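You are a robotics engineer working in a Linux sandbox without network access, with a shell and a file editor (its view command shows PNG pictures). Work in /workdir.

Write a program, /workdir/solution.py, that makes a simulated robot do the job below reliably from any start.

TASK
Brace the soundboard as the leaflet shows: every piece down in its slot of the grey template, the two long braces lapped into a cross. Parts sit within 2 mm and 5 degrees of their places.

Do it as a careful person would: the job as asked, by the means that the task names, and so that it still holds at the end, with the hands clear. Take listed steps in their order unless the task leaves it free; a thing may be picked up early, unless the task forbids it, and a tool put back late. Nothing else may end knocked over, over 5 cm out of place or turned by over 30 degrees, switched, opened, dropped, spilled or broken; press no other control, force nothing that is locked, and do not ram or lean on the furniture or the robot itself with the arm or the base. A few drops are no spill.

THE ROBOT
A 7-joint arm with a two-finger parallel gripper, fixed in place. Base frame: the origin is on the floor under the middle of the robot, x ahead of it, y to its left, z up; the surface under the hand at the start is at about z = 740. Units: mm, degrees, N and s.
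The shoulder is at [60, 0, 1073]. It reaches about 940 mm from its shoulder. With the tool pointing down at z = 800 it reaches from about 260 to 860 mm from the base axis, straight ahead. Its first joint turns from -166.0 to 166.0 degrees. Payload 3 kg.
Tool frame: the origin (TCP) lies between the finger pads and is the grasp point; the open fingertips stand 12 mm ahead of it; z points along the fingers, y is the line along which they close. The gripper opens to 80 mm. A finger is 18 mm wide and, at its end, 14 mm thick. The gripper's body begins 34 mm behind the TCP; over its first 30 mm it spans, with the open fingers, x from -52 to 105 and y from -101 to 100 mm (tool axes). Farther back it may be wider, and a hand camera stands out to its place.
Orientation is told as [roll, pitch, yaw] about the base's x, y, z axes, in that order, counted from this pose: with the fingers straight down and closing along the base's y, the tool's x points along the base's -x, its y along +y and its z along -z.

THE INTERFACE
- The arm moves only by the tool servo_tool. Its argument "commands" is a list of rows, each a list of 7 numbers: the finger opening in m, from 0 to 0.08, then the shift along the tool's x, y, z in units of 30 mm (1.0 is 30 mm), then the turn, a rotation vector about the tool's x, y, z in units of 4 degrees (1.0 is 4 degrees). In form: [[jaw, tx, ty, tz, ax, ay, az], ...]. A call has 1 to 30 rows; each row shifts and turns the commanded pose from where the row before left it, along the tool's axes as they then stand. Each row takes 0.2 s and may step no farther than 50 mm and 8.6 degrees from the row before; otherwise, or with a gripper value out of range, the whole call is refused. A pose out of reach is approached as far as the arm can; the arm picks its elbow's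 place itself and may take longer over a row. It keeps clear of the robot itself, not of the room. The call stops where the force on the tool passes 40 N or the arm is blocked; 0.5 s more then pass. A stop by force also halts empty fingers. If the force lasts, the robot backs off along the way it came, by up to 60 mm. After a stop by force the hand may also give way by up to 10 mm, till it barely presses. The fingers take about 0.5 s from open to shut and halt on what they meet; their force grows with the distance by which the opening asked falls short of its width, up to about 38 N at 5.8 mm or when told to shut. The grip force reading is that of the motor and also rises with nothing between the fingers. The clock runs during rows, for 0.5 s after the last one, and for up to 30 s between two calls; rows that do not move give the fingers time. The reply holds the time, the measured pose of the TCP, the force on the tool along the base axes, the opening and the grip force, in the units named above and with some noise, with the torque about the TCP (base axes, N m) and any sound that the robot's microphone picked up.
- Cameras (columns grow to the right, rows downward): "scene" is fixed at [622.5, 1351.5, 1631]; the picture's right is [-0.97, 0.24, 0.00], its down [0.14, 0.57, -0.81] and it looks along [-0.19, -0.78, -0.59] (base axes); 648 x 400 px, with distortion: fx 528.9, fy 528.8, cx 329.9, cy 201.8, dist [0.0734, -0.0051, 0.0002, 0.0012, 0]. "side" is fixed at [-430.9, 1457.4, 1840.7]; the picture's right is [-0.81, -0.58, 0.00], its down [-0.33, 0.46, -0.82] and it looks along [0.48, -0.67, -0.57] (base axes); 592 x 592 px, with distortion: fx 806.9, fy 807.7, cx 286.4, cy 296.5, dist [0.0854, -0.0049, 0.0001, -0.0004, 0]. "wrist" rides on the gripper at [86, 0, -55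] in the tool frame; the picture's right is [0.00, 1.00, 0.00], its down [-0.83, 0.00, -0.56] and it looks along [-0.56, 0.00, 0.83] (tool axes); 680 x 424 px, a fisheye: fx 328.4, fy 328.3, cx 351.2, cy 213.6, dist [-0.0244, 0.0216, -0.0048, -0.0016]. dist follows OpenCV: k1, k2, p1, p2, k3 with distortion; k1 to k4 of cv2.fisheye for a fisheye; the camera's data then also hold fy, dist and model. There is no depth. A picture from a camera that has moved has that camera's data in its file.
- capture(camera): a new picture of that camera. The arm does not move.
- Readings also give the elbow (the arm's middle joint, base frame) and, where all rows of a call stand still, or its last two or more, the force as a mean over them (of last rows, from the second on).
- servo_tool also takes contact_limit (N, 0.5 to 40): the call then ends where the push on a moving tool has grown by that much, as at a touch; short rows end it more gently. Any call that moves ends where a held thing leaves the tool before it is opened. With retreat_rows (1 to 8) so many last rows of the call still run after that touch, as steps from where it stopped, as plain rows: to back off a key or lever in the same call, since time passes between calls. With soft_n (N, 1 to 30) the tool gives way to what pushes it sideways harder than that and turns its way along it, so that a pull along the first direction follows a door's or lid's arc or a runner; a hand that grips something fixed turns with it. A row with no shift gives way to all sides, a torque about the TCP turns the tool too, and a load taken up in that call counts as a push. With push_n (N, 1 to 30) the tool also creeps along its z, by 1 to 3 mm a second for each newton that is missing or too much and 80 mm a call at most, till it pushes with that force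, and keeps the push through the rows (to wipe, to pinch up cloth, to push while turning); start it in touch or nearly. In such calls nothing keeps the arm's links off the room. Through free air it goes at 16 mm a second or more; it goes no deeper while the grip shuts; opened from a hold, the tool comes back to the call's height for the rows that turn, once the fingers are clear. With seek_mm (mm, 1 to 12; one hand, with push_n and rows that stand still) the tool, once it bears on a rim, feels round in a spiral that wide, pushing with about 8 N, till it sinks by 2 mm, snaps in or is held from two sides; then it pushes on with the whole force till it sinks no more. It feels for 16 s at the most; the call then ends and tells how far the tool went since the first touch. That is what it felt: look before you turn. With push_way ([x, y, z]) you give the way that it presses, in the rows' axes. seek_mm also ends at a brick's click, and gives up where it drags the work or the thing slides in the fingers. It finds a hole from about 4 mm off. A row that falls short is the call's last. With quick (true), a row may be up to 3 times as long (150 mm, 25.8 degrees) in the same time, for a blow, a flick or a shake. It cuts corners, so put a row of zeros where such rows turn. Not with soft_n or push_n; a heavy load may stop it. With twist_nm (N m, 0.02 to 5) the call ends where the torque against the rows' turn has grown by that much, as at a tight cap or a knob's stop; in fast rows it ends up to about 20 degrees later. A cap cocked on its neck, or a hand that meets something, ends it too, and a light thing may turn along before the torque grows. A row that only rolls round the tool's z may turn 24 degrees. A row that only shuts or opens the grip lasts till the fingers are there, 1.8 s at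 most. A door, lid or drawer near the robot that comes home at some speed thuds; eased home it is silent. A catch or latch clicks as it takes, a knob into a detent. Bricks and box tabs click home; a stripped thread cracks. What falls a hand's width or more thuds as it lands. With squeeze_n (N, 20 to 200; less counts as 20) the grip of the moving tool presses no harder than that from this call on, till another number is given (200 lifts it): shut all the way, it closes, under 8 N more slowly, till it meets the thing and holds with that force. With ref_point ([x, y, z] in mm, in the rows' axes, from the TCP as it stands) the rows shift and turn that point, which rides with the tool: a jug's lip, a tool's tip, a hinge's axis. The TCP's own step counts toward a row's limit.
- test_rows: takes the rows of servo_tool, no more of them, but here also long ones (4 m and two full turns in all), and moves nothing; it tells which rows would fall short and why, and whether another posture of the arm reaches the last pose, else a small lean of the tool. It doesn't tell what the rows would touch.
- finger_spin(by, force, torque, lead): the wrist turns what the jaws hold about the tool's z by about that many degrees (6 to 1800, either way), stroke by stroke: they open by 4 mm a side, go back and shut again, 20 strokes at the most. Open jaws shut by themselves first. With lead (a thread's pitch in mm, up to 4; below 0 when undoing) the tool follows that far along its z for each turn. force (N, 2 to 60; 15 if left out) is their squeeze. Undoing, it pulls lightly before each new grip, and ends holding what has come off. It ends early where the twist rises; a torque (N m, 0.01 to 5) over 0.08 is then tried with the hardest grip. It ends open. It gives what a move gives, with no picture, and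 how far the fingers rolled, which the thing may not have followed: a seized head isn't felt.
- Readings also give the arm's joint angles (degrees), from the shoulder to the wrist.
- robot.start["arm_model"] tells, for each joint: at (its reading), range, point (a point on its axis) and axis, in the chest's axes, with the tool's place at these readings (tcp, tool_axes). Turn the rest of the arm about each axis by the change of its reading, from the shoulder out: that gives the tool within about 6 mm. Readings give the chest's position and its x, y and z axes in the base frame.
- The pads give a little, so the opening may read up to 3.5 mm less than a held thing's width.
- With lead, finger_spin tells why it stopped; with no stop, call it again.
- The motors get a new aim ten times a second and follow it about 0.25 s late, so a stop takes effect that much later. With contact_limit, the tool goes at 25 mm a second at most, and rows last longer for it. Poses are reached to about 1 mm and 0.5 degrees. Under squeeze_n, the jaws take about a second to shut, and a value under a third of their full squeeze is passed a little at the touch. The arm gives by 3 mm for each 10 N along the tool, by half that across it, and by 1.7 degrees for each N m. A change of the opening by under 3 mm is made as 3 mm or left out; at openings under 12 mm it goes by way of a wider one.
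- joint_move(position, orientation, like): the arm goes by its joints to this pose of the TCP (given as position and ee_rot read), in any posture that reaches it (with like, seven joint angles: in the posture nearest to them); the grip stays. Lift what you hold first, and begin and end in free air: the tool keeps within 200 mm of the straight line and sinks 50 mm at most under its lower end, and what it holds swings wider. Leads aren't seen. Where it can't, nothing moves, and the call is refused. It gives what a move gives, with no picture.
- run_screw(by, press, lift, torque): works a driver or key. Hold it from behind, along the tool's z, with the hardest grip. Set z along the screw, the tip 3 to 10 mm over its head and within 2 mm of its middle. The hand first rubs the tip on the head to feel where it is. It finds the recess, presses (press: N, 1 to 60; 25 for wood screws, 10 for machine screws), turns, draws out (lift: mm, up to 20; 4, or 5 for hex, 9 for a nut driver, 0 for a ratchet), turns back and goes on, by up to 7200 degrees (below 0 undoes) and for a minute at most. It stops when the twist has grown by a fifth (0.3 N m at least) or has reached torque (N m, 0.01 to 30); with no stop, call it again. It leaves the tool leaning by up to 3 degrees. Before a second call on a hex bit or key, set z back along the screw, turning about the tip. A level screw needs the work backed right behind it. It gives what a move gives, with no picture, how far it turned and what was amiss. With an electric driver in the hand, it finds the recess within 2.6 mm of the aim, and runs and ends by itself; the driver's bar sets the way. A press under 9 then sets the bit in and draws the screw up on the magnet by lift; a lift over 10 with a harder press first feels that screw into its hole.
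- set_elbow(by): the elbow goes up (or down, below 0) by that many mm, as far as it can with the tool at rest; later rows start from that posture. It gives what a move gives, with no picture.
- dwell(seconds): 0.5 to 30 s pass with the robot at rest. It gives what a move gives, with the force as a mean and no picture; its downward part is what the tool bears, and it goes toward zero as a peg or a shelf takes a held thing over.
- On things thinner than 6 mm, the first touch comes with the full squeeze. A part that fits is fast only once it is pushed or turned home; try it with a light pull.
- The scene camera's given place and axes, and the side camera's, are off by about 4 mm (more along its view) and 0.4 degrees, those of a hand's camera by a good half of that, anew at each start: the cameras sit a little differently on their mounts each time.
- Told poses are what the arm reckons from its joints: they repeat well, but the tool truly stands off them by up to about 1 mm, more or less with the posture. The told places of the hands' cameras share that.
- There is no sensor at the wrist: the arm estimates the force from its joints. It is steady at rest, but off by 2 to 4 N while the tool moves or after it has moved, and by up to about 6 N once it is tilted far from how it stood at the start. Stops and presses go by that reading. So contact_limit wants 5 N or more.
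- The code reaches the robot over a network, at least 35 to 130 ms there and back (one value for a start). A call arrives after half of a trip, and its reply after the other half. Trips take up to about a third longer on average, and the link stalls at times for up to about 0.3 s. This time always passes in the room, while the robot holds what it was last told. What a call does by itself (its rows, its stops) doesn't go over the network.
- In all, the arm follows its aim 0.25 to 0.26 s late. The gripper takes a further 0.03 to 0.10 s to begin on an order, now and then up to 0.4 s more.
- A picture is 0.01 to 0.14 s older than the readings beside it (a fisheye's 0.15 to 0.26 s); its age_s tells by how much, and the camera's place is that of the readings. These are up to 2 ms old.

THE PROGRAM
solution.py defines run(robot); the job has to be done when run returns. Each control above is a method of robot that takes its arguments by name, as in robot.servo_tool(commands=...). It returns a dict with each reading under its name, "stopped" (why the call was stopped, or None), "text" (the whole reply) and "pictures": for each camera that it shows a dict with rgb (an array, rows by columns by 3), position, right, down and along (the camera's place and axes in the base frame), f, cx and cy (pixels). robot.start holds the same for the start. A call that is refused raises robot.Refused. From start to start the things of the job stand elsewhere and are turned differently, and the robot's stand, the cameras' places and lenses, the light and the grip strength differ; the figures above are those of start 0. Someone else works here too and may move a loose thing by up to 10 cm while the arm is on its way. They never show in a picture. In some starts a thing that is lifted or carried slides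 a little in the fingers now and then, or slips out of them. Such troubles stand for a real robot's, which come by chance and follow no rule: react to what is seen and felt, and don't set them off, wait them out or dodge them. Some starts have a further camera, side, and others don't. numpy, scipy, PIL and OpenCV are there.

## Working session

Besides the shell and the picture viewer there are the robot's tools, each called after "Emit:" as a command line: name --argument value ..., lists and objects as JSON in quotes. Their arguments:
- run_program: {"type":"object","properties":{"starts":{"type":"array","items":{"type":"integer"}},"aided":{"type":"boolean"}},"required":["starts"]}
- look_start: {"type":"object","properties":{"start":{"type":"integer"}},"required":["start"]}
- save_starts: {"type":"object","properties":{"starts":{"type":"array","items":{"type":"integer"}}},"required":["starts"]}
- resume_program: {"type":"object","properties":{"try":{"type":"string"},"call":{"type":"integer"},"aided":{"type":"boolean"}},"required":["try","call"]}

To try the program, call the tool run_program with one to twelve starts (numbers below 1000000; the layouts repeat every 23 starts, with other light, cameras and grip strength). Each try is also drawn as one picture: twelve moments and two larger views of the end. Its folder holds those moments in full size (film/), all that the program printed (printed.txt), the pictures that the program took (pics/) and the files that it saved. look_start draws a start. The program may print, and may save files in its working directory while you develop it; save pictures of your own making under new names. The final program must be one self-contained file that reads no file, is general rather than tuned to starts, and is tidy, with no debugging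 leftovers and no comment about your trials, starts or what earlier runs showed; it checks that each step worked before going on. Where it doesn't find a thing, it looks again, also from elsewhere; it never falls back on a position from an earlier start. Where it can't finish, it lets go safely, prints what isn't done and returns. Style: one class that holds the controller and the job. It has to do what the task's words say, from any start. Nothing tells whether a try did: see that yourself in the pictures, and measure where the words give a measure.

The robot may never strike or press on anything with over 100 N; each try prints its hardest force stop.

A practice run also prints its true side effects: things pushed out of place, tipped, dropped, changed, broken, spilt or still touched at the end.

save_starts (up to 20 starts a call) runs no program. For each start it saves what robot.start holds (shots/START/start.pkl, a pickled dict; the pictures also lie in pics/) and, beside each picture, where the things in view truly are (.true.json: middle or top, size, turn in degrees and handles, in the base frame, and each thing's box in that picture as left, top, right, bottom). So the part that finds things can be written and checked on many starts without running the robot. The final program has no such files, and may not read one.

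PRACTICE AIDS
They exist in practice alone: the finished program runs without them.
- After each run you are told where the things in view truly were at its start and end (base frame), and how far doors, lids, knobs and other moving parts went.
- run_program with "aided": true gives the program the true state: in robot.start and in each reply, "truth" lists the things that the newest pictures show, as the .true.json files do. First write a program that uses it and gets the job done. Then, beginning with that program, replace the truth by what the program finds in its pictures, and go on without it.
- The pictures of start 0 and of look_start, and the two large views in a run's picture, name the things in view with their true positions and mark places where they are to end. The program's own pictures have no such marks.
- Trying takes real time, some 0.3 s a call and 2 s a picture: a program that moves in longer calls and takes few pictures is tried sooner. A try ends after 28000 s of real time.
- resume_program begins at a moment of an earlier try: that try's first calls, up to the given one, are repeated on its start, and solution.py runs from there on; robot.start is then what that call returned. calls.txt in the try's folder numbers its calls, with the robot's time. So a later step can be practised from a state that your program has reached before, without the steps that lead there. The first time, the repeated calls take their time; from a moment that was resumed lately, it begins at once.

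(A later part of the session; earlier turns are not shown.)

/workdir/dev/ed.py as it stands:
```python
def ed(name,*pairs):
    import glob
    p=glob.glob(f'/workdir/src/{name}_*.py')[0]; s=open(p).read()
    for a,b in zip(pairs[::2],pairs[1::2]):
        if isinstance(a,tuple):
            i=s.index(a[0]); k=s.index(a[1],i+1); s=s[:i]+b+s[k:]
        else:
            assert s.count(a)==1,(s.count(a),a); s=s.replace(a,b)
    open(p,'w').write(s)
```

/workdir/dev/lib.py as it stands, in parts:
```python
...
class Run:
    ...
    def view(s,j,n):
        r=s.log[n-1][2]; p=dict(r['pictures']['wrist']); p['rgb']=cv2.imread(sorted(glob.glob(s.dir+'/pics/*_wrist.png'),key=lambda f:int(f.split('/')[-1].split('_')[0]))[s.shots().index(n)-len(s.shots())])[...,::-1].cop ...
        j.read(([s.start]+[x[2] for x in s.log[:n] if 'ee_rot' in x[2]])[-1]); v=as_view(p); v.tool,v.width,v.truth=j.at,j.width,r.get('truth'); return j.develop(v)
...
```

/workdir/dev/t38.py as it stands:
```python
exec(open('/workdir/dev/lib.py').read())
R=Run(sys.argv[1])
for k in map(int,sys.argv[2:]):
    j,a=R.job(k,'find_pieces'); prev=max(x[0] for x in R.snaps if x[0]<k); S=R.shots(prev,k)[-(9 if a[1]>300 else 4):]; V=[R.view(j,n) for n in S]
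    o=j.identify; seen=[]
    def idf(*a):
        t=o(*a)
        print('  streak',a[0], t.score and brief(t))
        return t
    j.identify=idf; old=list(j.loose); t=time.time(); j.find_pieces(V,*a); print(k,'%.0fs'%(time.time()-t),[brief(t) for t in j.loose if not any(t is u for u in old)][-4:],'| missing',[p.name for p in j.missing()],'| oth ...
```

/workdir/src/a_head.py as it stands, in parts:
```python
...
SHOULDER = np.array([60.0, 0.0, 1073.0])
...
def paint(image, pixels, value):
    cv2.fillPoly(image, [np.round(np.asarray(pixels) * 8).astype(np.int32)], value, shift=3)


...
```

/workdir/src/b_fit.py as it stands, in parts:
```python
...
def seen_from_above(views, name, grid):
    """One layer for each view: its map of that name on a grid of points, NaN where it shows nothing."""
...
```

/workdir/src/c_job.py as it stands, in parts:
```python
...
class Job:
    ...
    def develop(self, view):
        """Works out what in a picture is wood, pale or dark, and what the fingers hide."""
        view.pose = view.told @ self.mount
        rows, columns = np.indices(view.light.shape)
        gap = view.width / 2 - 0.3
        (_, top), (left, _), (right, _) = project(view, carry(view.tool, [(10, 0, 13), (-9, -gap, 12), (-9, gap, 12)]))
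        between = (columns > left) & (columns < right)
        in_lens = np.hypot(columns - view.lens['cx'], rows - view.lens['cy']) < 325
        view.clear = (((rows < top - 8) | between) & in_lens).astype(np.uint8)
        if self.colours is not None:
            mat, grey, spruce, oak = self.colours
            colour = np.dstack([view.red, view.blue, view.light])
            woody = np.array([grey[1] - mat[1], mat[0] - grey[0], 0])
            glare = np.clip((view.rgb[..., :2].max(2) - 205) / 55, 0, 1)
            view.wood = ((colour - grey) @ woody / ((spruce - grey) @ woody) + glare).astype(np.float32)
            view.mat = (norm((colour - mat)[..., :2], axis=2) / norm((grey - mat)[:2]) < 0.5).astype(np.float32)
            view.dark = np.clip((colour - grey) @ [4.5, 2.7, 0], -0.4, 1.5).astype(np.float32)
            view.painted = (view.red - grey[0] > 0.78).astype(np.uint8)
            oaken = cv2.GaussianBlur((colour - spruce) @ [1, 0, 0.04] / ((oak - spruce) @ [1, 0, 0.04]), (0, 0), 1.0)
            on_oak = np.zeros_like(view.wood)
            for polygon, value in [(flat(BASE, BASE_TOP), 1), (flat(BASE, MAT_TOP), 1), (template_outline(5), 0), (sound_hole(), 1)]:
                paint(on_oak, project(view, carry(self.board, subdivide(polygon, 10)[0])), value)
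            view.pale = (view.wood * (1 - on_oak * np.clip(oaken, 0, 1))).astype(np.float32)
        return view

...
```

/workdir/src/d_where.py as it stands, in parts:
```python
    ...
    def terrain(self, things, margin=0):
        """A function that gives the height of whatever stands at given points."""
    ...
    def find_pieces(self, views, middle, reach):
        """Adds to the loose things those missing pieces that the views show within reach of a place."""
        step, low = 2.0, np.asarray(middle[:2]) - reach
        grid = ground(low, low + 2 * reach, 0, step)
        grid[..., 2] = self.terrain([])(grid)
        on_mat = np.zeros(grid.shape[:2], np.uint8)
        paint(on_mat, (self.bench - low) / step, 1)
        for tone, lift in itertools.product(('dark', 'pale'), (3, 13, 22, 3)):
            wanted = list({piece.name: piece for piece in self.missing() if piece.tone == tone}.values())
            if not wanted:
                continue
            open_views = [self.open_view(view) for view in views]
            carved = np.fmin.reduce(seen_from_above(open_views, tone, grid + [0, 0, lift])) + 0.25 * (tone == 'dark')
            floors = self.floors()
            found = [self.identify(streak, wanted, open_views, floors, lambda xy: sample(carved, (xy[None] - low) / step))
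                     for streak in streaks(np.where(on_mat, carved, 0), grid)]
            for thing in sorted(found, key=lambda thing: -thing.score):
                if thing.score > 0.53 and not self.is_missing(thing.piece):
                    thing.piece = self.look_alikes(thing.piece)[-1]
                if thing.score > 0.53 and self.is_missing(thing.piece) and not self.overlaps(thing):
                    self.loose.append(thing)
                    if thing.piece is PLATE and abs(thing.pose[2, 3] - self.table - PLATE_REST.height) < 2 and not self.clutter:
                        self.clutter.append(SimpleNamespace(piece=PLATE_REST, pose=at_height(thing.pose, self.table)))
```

View /workdir/view/a.png

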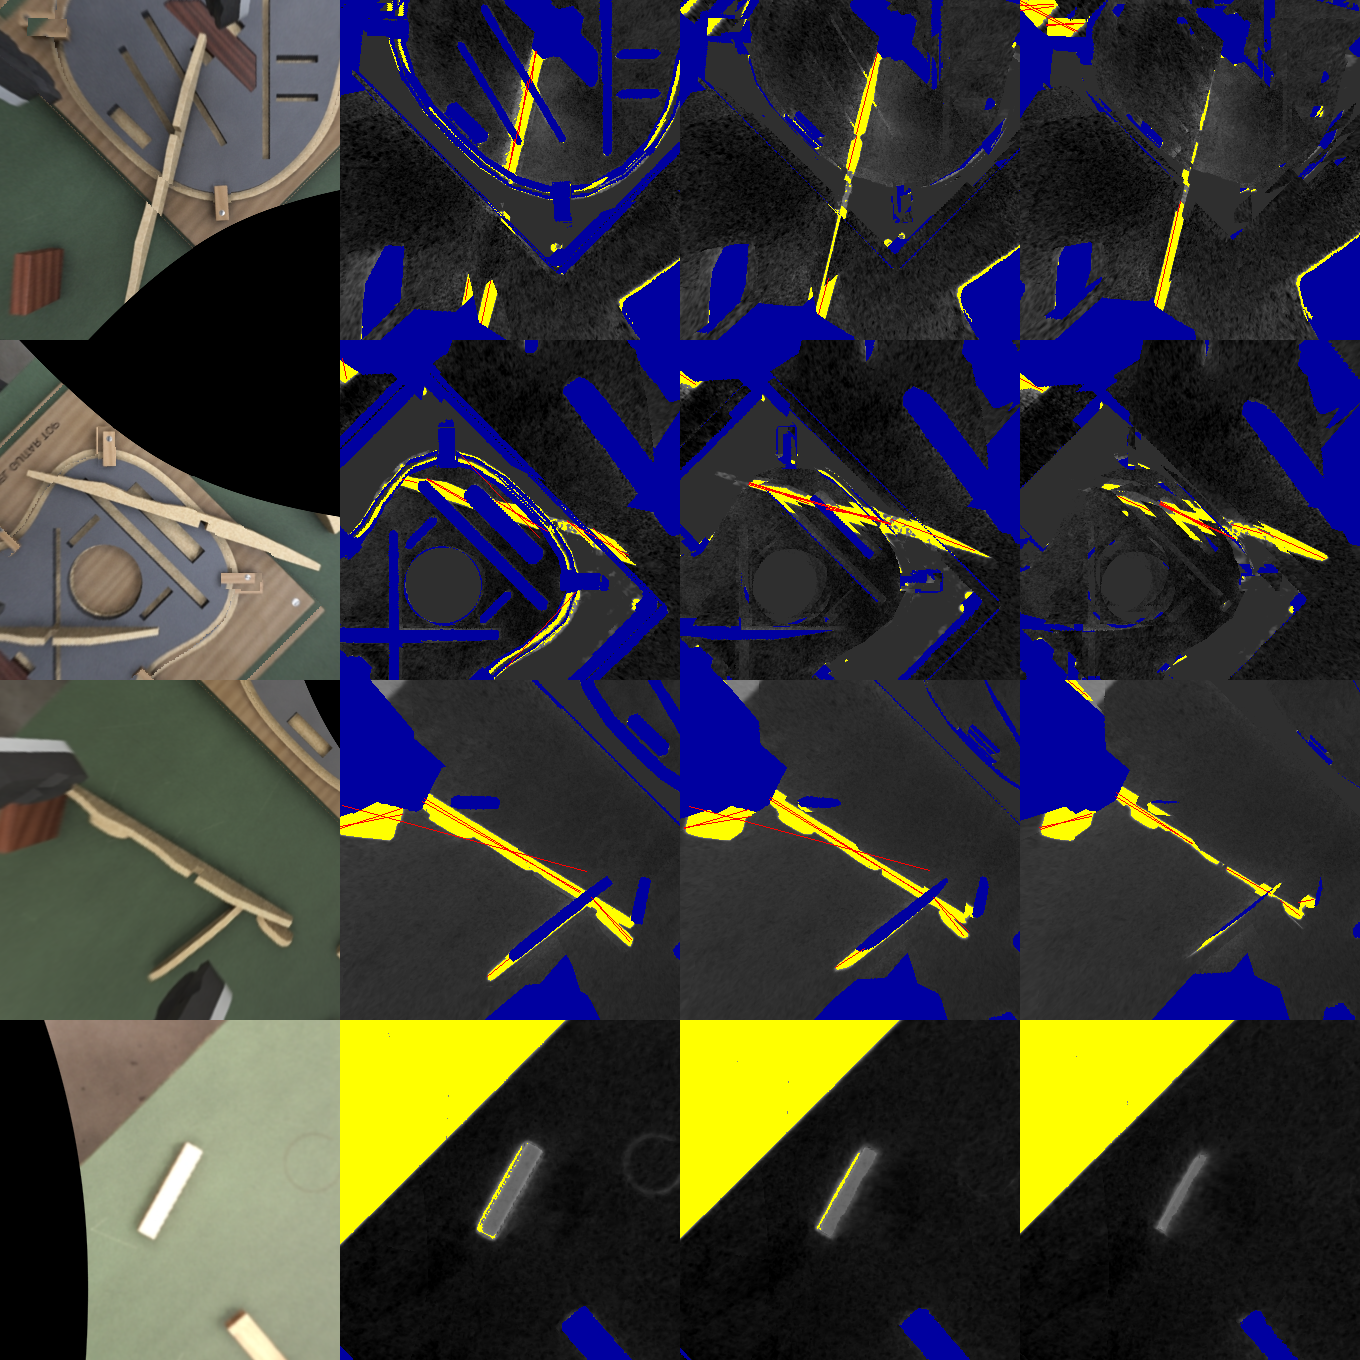

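```bash
cd /workdir/dev; python3 - <<'E'
from ed import ed
ed('c', """            view.wood = ((colour - grey) @ woody / ((spruce - grey) @ woody) + glare).astype(np.float32)
""", """            wood = (colour - grey) @ woody / ((spruce - grey) @ woody)
            view.wood = (wood + glare * (1 - np.minimum(wood, 0))).astype(np.float32)
""")
ed('d', """        grid[..., 2] = self.terrain([])(grid)
        on_mat = np.zeros(grid.shape[:2], np.uint8)
        paint(on_mat, (self.bench - low) / step, 1)
        for tone, lift in itertools.product(('dark', 'pale'), (3, 13, 22, 3)):
""", """        relief = self.terrain([])(grid)
        on_mat = np.zeros(grid.shape[:2], np.uint8)
        paint(on_mat, (self.bench - low) / step, 1)
        on_mat[norm((grid - SHOULDER)[..., :2], axis=2) > 910] = 0
        for tone, heights in itertools.product(('dark', 'pale'), (relief + 3, relief + 13, self.board[2, 3] + 7, relief + 22, relief + 3)):
            grid[..., 2] = heights
""", "seen_from_above(open_views, tone, grid + [0, 0, lift])", "seen_from_above(open_views, tone, grid)")
E
cd ..; time python3 dev/t44.py 025_start72 028_start101 030_start104 030_start109;  python3 dev/t38.py 030_start104 230 | cut -c1-200
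```

```text
TP 121 [0.57 0.62 0.66 0.73 0.88] cpu max 13
low [('104', 187, 'top-n', 0.57), ('109', 175, 'finge', 0.61)]
FP 104 141 finge 0.87 (344, 455, 765); 109 157 top-n 0.53 (94, 528, 748); 109 183 finge 0.66 (751, 83, 745); 109 209 finge 0.69 (751, 83, 746); 109 245 finge 0.68 (751, 83, 745);
FN 101 369 finge 0 (528, 40, 754); 104 141 finge 0 (100, 598, 746); 104 250 botto 90 (535, 243, 763); 109 157 top-n 0 (138, 555, 748);
  streak (array([433.09, 214.28]), array([0.97, 0.24]), np.float64(17.527635586413155)) 0.0
  streak (array([471.  , 222.41]), array([0.88, 0.48]), np.float64(42.383210324580055)) 0.0
  streak (array([538.65, 245.04]), array([0.84, 0.54]), np.float64(42.49656055062001)) 0.0
  streak (array([605.96, 264.74]), array([0.71, 0.7 ]), np.float64(23.225313959941634)) 0.0
  streak (array([635.99, 277.68]), array([0.74, 0.68]), np.float64(44.507100682141854)) bottom-notched cross brace[533.56 216.78 748.78] -149.1 0.14
  streak (array([414.07, 232.14]), array([-0.75,  0.66]), np.float64(69.92639736871288)) 0.0
  streak (array([625.89, 272.91]), array([0.86, 0.5 ]), np.float64(65.77079732021896)) 0.0
  streak (array([579.15, 351.26]), array([-0.62,  0.78]), np.float64(69.4419730240507)) bottom-notched cross brace[648.42 259.8  760.81] -55.5 0.05
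  streak (array([463.73, 224.77]), array([0.95, 0.3 ]), np.float64(60.821556607990026)) bottom-notched cross brace[534.89 251.28 764.64] 17.5 0.48
  streak (array([535.25, 246.66]), array([0.99, 0.15]), np.float64(51.25288634198543)) 0.0
  streak (array([535.39, 245.55]), array([0.99, 0.17]), np.float64(51.33836393599533)) 0.0
  streak (array([617.4 , 267.69]), array([0.93, 0.36]), np.float64(83.70514278384945)) 0.0
  streak (array([545.73, 249.76]), array([0.96, 0.27]), np.float64(73.9425921202399)) 0.0
  streak (array([545.68, 249.96]), array([0.95, 0.3 ]), np.float64(74.06307208567077)) 0.0
  streak (array([460.2 , 220.83]), array([0.96, 0.28]), np.float64(70.96273881738702)) bottom-notched cross brace[533.21 250.77 764.41] 17.5 0.61
  streak (array([536.01, 244.36]), array([0.89, 0.46]), np.float64(47.63552229229796)) 0.0
  streak (array([618.13, 269.78]), array([0.93, 0.36]), np.float64(100.07463514009254)) 0.0
  streak (array([379.88, 120.63]), array([0.99, 0.16]), np.float64(29.625240390666956)) 0.0
  streak (array([546.16, 247.22]), array([0.95, 0.3 ]), np.float64(250.63933476383556)) bottom-notched cross brace[533.03 250.67 763.5 ] 17.4 0.67
230 4s ['bottom-notched cross brace[533.03 250.67 763.5 ] 17.4 0.67'] | missing [] | other []
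real	1m26.634s
user	2m29.955s
sys	0m1.318s
```

```bash
cd /workdir; awk '$1>=345 && $1<=395' runs/030_start110/trace.txt | grep -v "trim\|missing" | cut -c1-190 | head -30;  awk '$1>=50 && $1<=100' runs/030_start110/trace.txt | grep -v "trim\|missing" | cut -c1-190 | head -30; python3 dev/t42.py 030_start110:85 030_start110:373 030_start108:222 030_start110:123
```

```text
352 find_pieces . . 240 -> None
352 recover -> None
354    side finger brace(398.2 433.4 763.1 83.7)0.87
354 inspect finger brace(398.2 433.4 763.1 83.7)0.87 -> .
354 stand_up finger brace(398.2 433.4 763.1 83.7)0.87 . . -> False
354 any_grasp finger brace(398.2 433.4 763.1 83.7)0.87 . -> .
356    along [-0.01 -0.37  0.  ] -0.0 0.97 dz -0.62
359    drag [ 3.29 29.82  0.  ] [ 52.34 565.93 778.6   91.36   0.1    0.  ] [-1.7, -3.5, 5.8]
360    stop: stopped in row 4: the force on the tool passed its limit at 40 N (the readings are from af z=778.7 w=0.0 [-0.8, -2.5, 1.1]
360    dragged [-0.8, -2.5, 1.1]
361 drag_clear finger brace(401.5 463.2 763.1 83.6)0.87 . . -> True
363    side finger brace(407.5 450.6 759.8 83.0)0.14
363 inspect finger brace(401.5 463.2 763.1 83.6)0.87 -> None
371 find_pieces . . 240 -> None
373    side finger brace(402.4 435.0 759.7 83.9)0.81
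373 inspect finger brace(402.4 435.0 759.7 83.9)0.81 -> .
373 any_grasp finger brace(402.4 435.0 759.7 83.9)0.81 . -> .
375    along [ 0.73 -0.68 -0.69] 0.02 0.6 dz -0.83
379    width 0.0 7.0 axis 1 [ 51.74 554.52 779.8   32.16  -0.1    0.3 ]
379 attempt TROUBLE the fingers did not close on the finger brace
381 recover -> None
383    side finger brace(402.3 435.1 759.7 83.1)0.68
383 inspect finger brace(402.3 435.1 759.7 83.1)0.68 -> .
383 any_grasp finger brace(402.3 435.1 759.7 83.1)0.68 . -> .
385    along [ 0.38 -0.81 -0.15] 1.33 0.61 dz -0.27
394    width 0.0 7.0 axis 1 [ 52.53 566.97 779.1   32.07   0.1   -5.1 ]
394 attempt TROUBLE the fingers did not close on the finger brace
55 find_pieces . . 240 -> None
55 recover -> None
57    side bridge plate(609.6 115.8 739.5 -146.0)0.65
57 inspect bridge plate(609.6 115.8 739.5 -146.0)0.65 -> .
57 any_grasp bridge plate(609.6 115.8 739.5 -146.0)0.65 . -> None
57 any_grasp bridge plate(609.6 115.8 739.5 -146.0)0.65 . -> None
59    along [-0.04  0.29 -0.46] -0.04 0.76 dz -0.72
62    drag [-16.77  24.87   0.  ] [ 12.38 588.78 755.7  -53.48   0.1   -0.1 ] [-2.4, -1.9, 4.4]
63    dragged [0.3, -2.7, 3.3]
64 drag_clear bridge plate(593.0 140.5 739.6 -146.1)0.65 . . -> True
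66    side bridge plate(593.1 138.7 739.7 -139.8)0.53
66 inspect bridge plate(593.0 140.5 739.6 -146.1)0.65 -> None
74 find_pieces . . 240 -> None
76    side bridge plate(594.3 139.1 739.9 -139.6)0.81
76 inspect bridge plate(594.3 139.1 739.9 -139.6)0.81 -> .
76 any_grasp bridge plate(594.3 139.1 739.9 -139.6)0.81 . -> None
76 any_grasp bridge plate(594.3 139.1 739.9 -139.6)0.81 . -> None
78    along [ 1.02 -0.23 -0.49] -0.31 0.61 dz -0.39
81    drag [ 19.42 -22.86   0.  ] [ 15.2  577.72 755.7  -49.9    0.2    0.1 ] [-1.0, -0.7, 3.7]
82    dragged [-1.9, 0.6, 5.4]
83 drag_clear bridge plate(612.8 115.8 739.7 -140.0)0.81 . . -> True
85    side bridge plate(612.2 115.5 739.4 -139.3)0.56
85 inspect bridge plate(612.2 115.5 739.4 -139.3)0.56 -> .
85 any_grasp bridge plate(612.2 115.5 739.4 -139.3)0.56 . -> None
85 any_grasp bridge plate(612.2 115.5 739.4 -139.3)0.56 . -> .
87    along [-1.82  0.69 -0.72] -0.37 0.86 dz -1.09
91    width 28.8 30.0 axis 1 [ 11.57 560.8  752.7   28.43   0.1    0.1 ]
92 pick bridge plate(614.0 116.2 739.5 -139.7)0.56 . . . -> None
97 lay_down (710.5 68.8 739.8 -139.8) -> None
99    side bridge plate(709.8 67.7 739.5 -141.0)0.86
030_start110:85 bridge plate[612.15 115.53 739.43] -139.3 0.56 agree 0.56 fill 1.00 [612.15 115.53 741.43] [-0. -0.  1.] ([613.0, 115.0, 742.0], -50.0, 0, [740.0, 744.0])
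030_start110:373 finger brace[402.75 434.86 758.54] 84.1 0.86 agree 0.92 fill 1.00 [403.02 434.79 764.54] [0.01 0.05 1.  ] ([405.0, 435.0, 763.0], 84.0, 90, [760.0, 767.0])
030_start108:222 long tone bar[375.9  321.58 761.07] 71.3 0.88 agree 0.88 fill 1.00 [373.81 322.51 767.69] [-0.03 -0.33  0.94] ([372.0, 322.0, 764.0], -109.0, 93, [759.0, 769.0])
030_start110:123 bottom-notched cross brace[252.17 543.31 739.64] 50.2 0.79 agree 0.79 fill 1.00 [252.17 543.31 747.64] [-0.  0.  1.] ([253.0, 544.0, 748.0], 50.0, 0, [740.0, 756.0])
```

View /workdir/view/a.png

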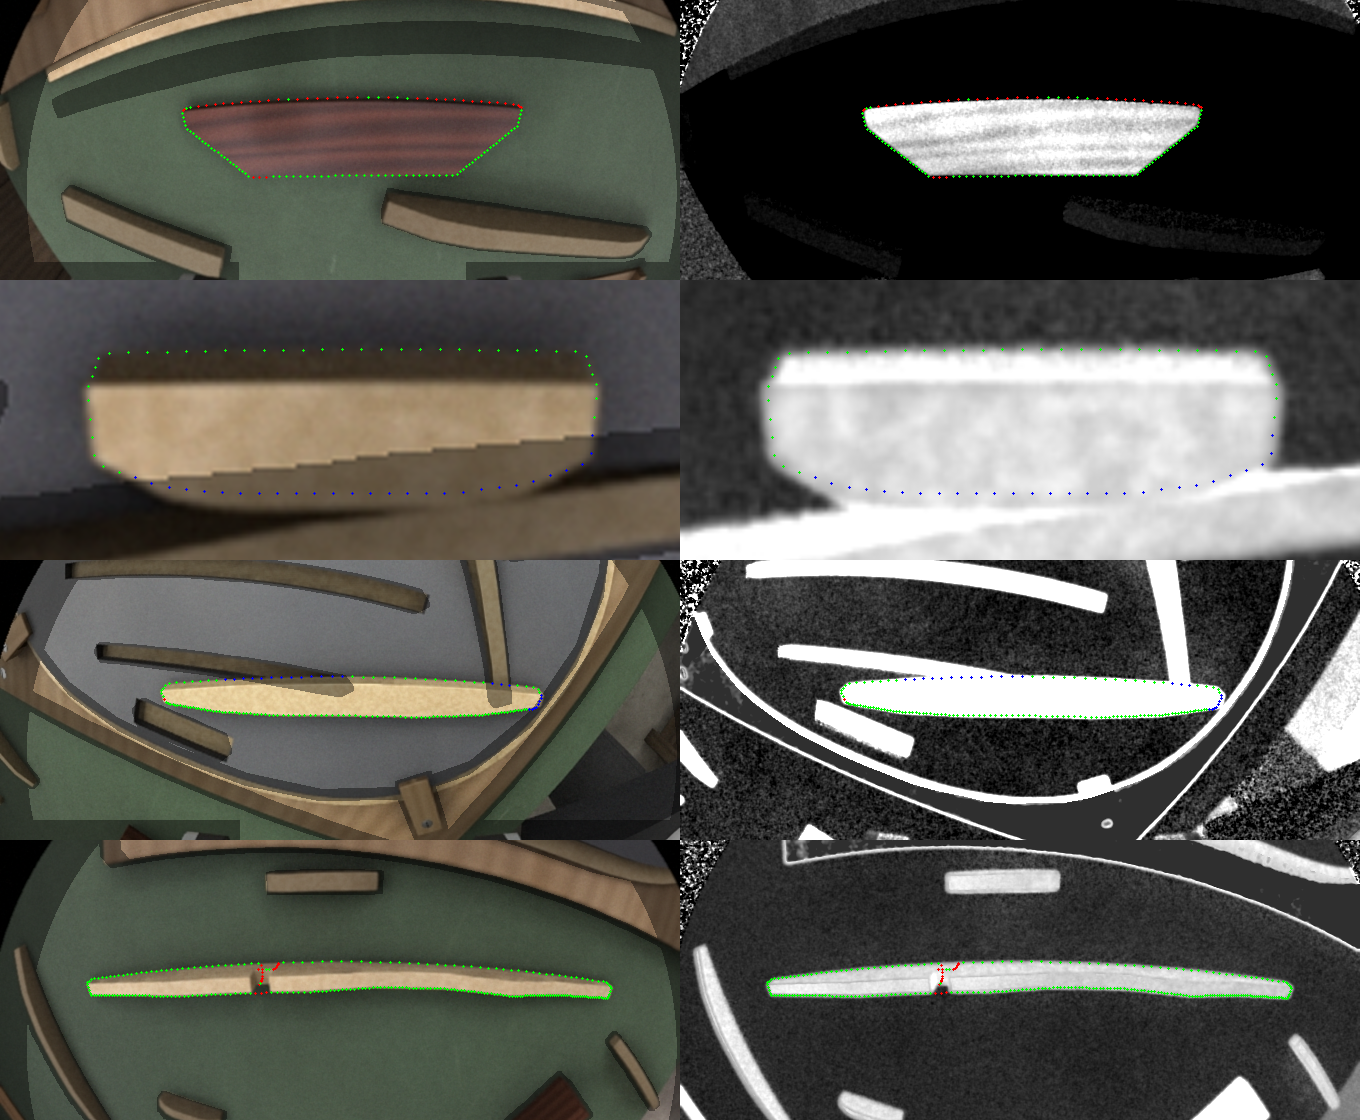

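```bash
cd /workdir; wc -l src/*.py; cat dev/build.sh; ls runs | tail -5
```

```text
  370 src/a_head.py
  239 src/b_fit.py
  275 src/c_job.py
  209 src/d_where.py
  499 src/e_work.py
   51 src/z_dev.py
 1643 total
#!/bin/sh
cd /workdir
if [ "$1" = final ]; then cat src/[a-y]_*.py | grep -v '#DEV$' > solution.py; else cat src/[a-z]_*.py $1 > solution.py; fi
python3 -m py_compile solution.py && wc -l solution.py
034_start108
035_start108
036_start108
037_start108
038_start108
```

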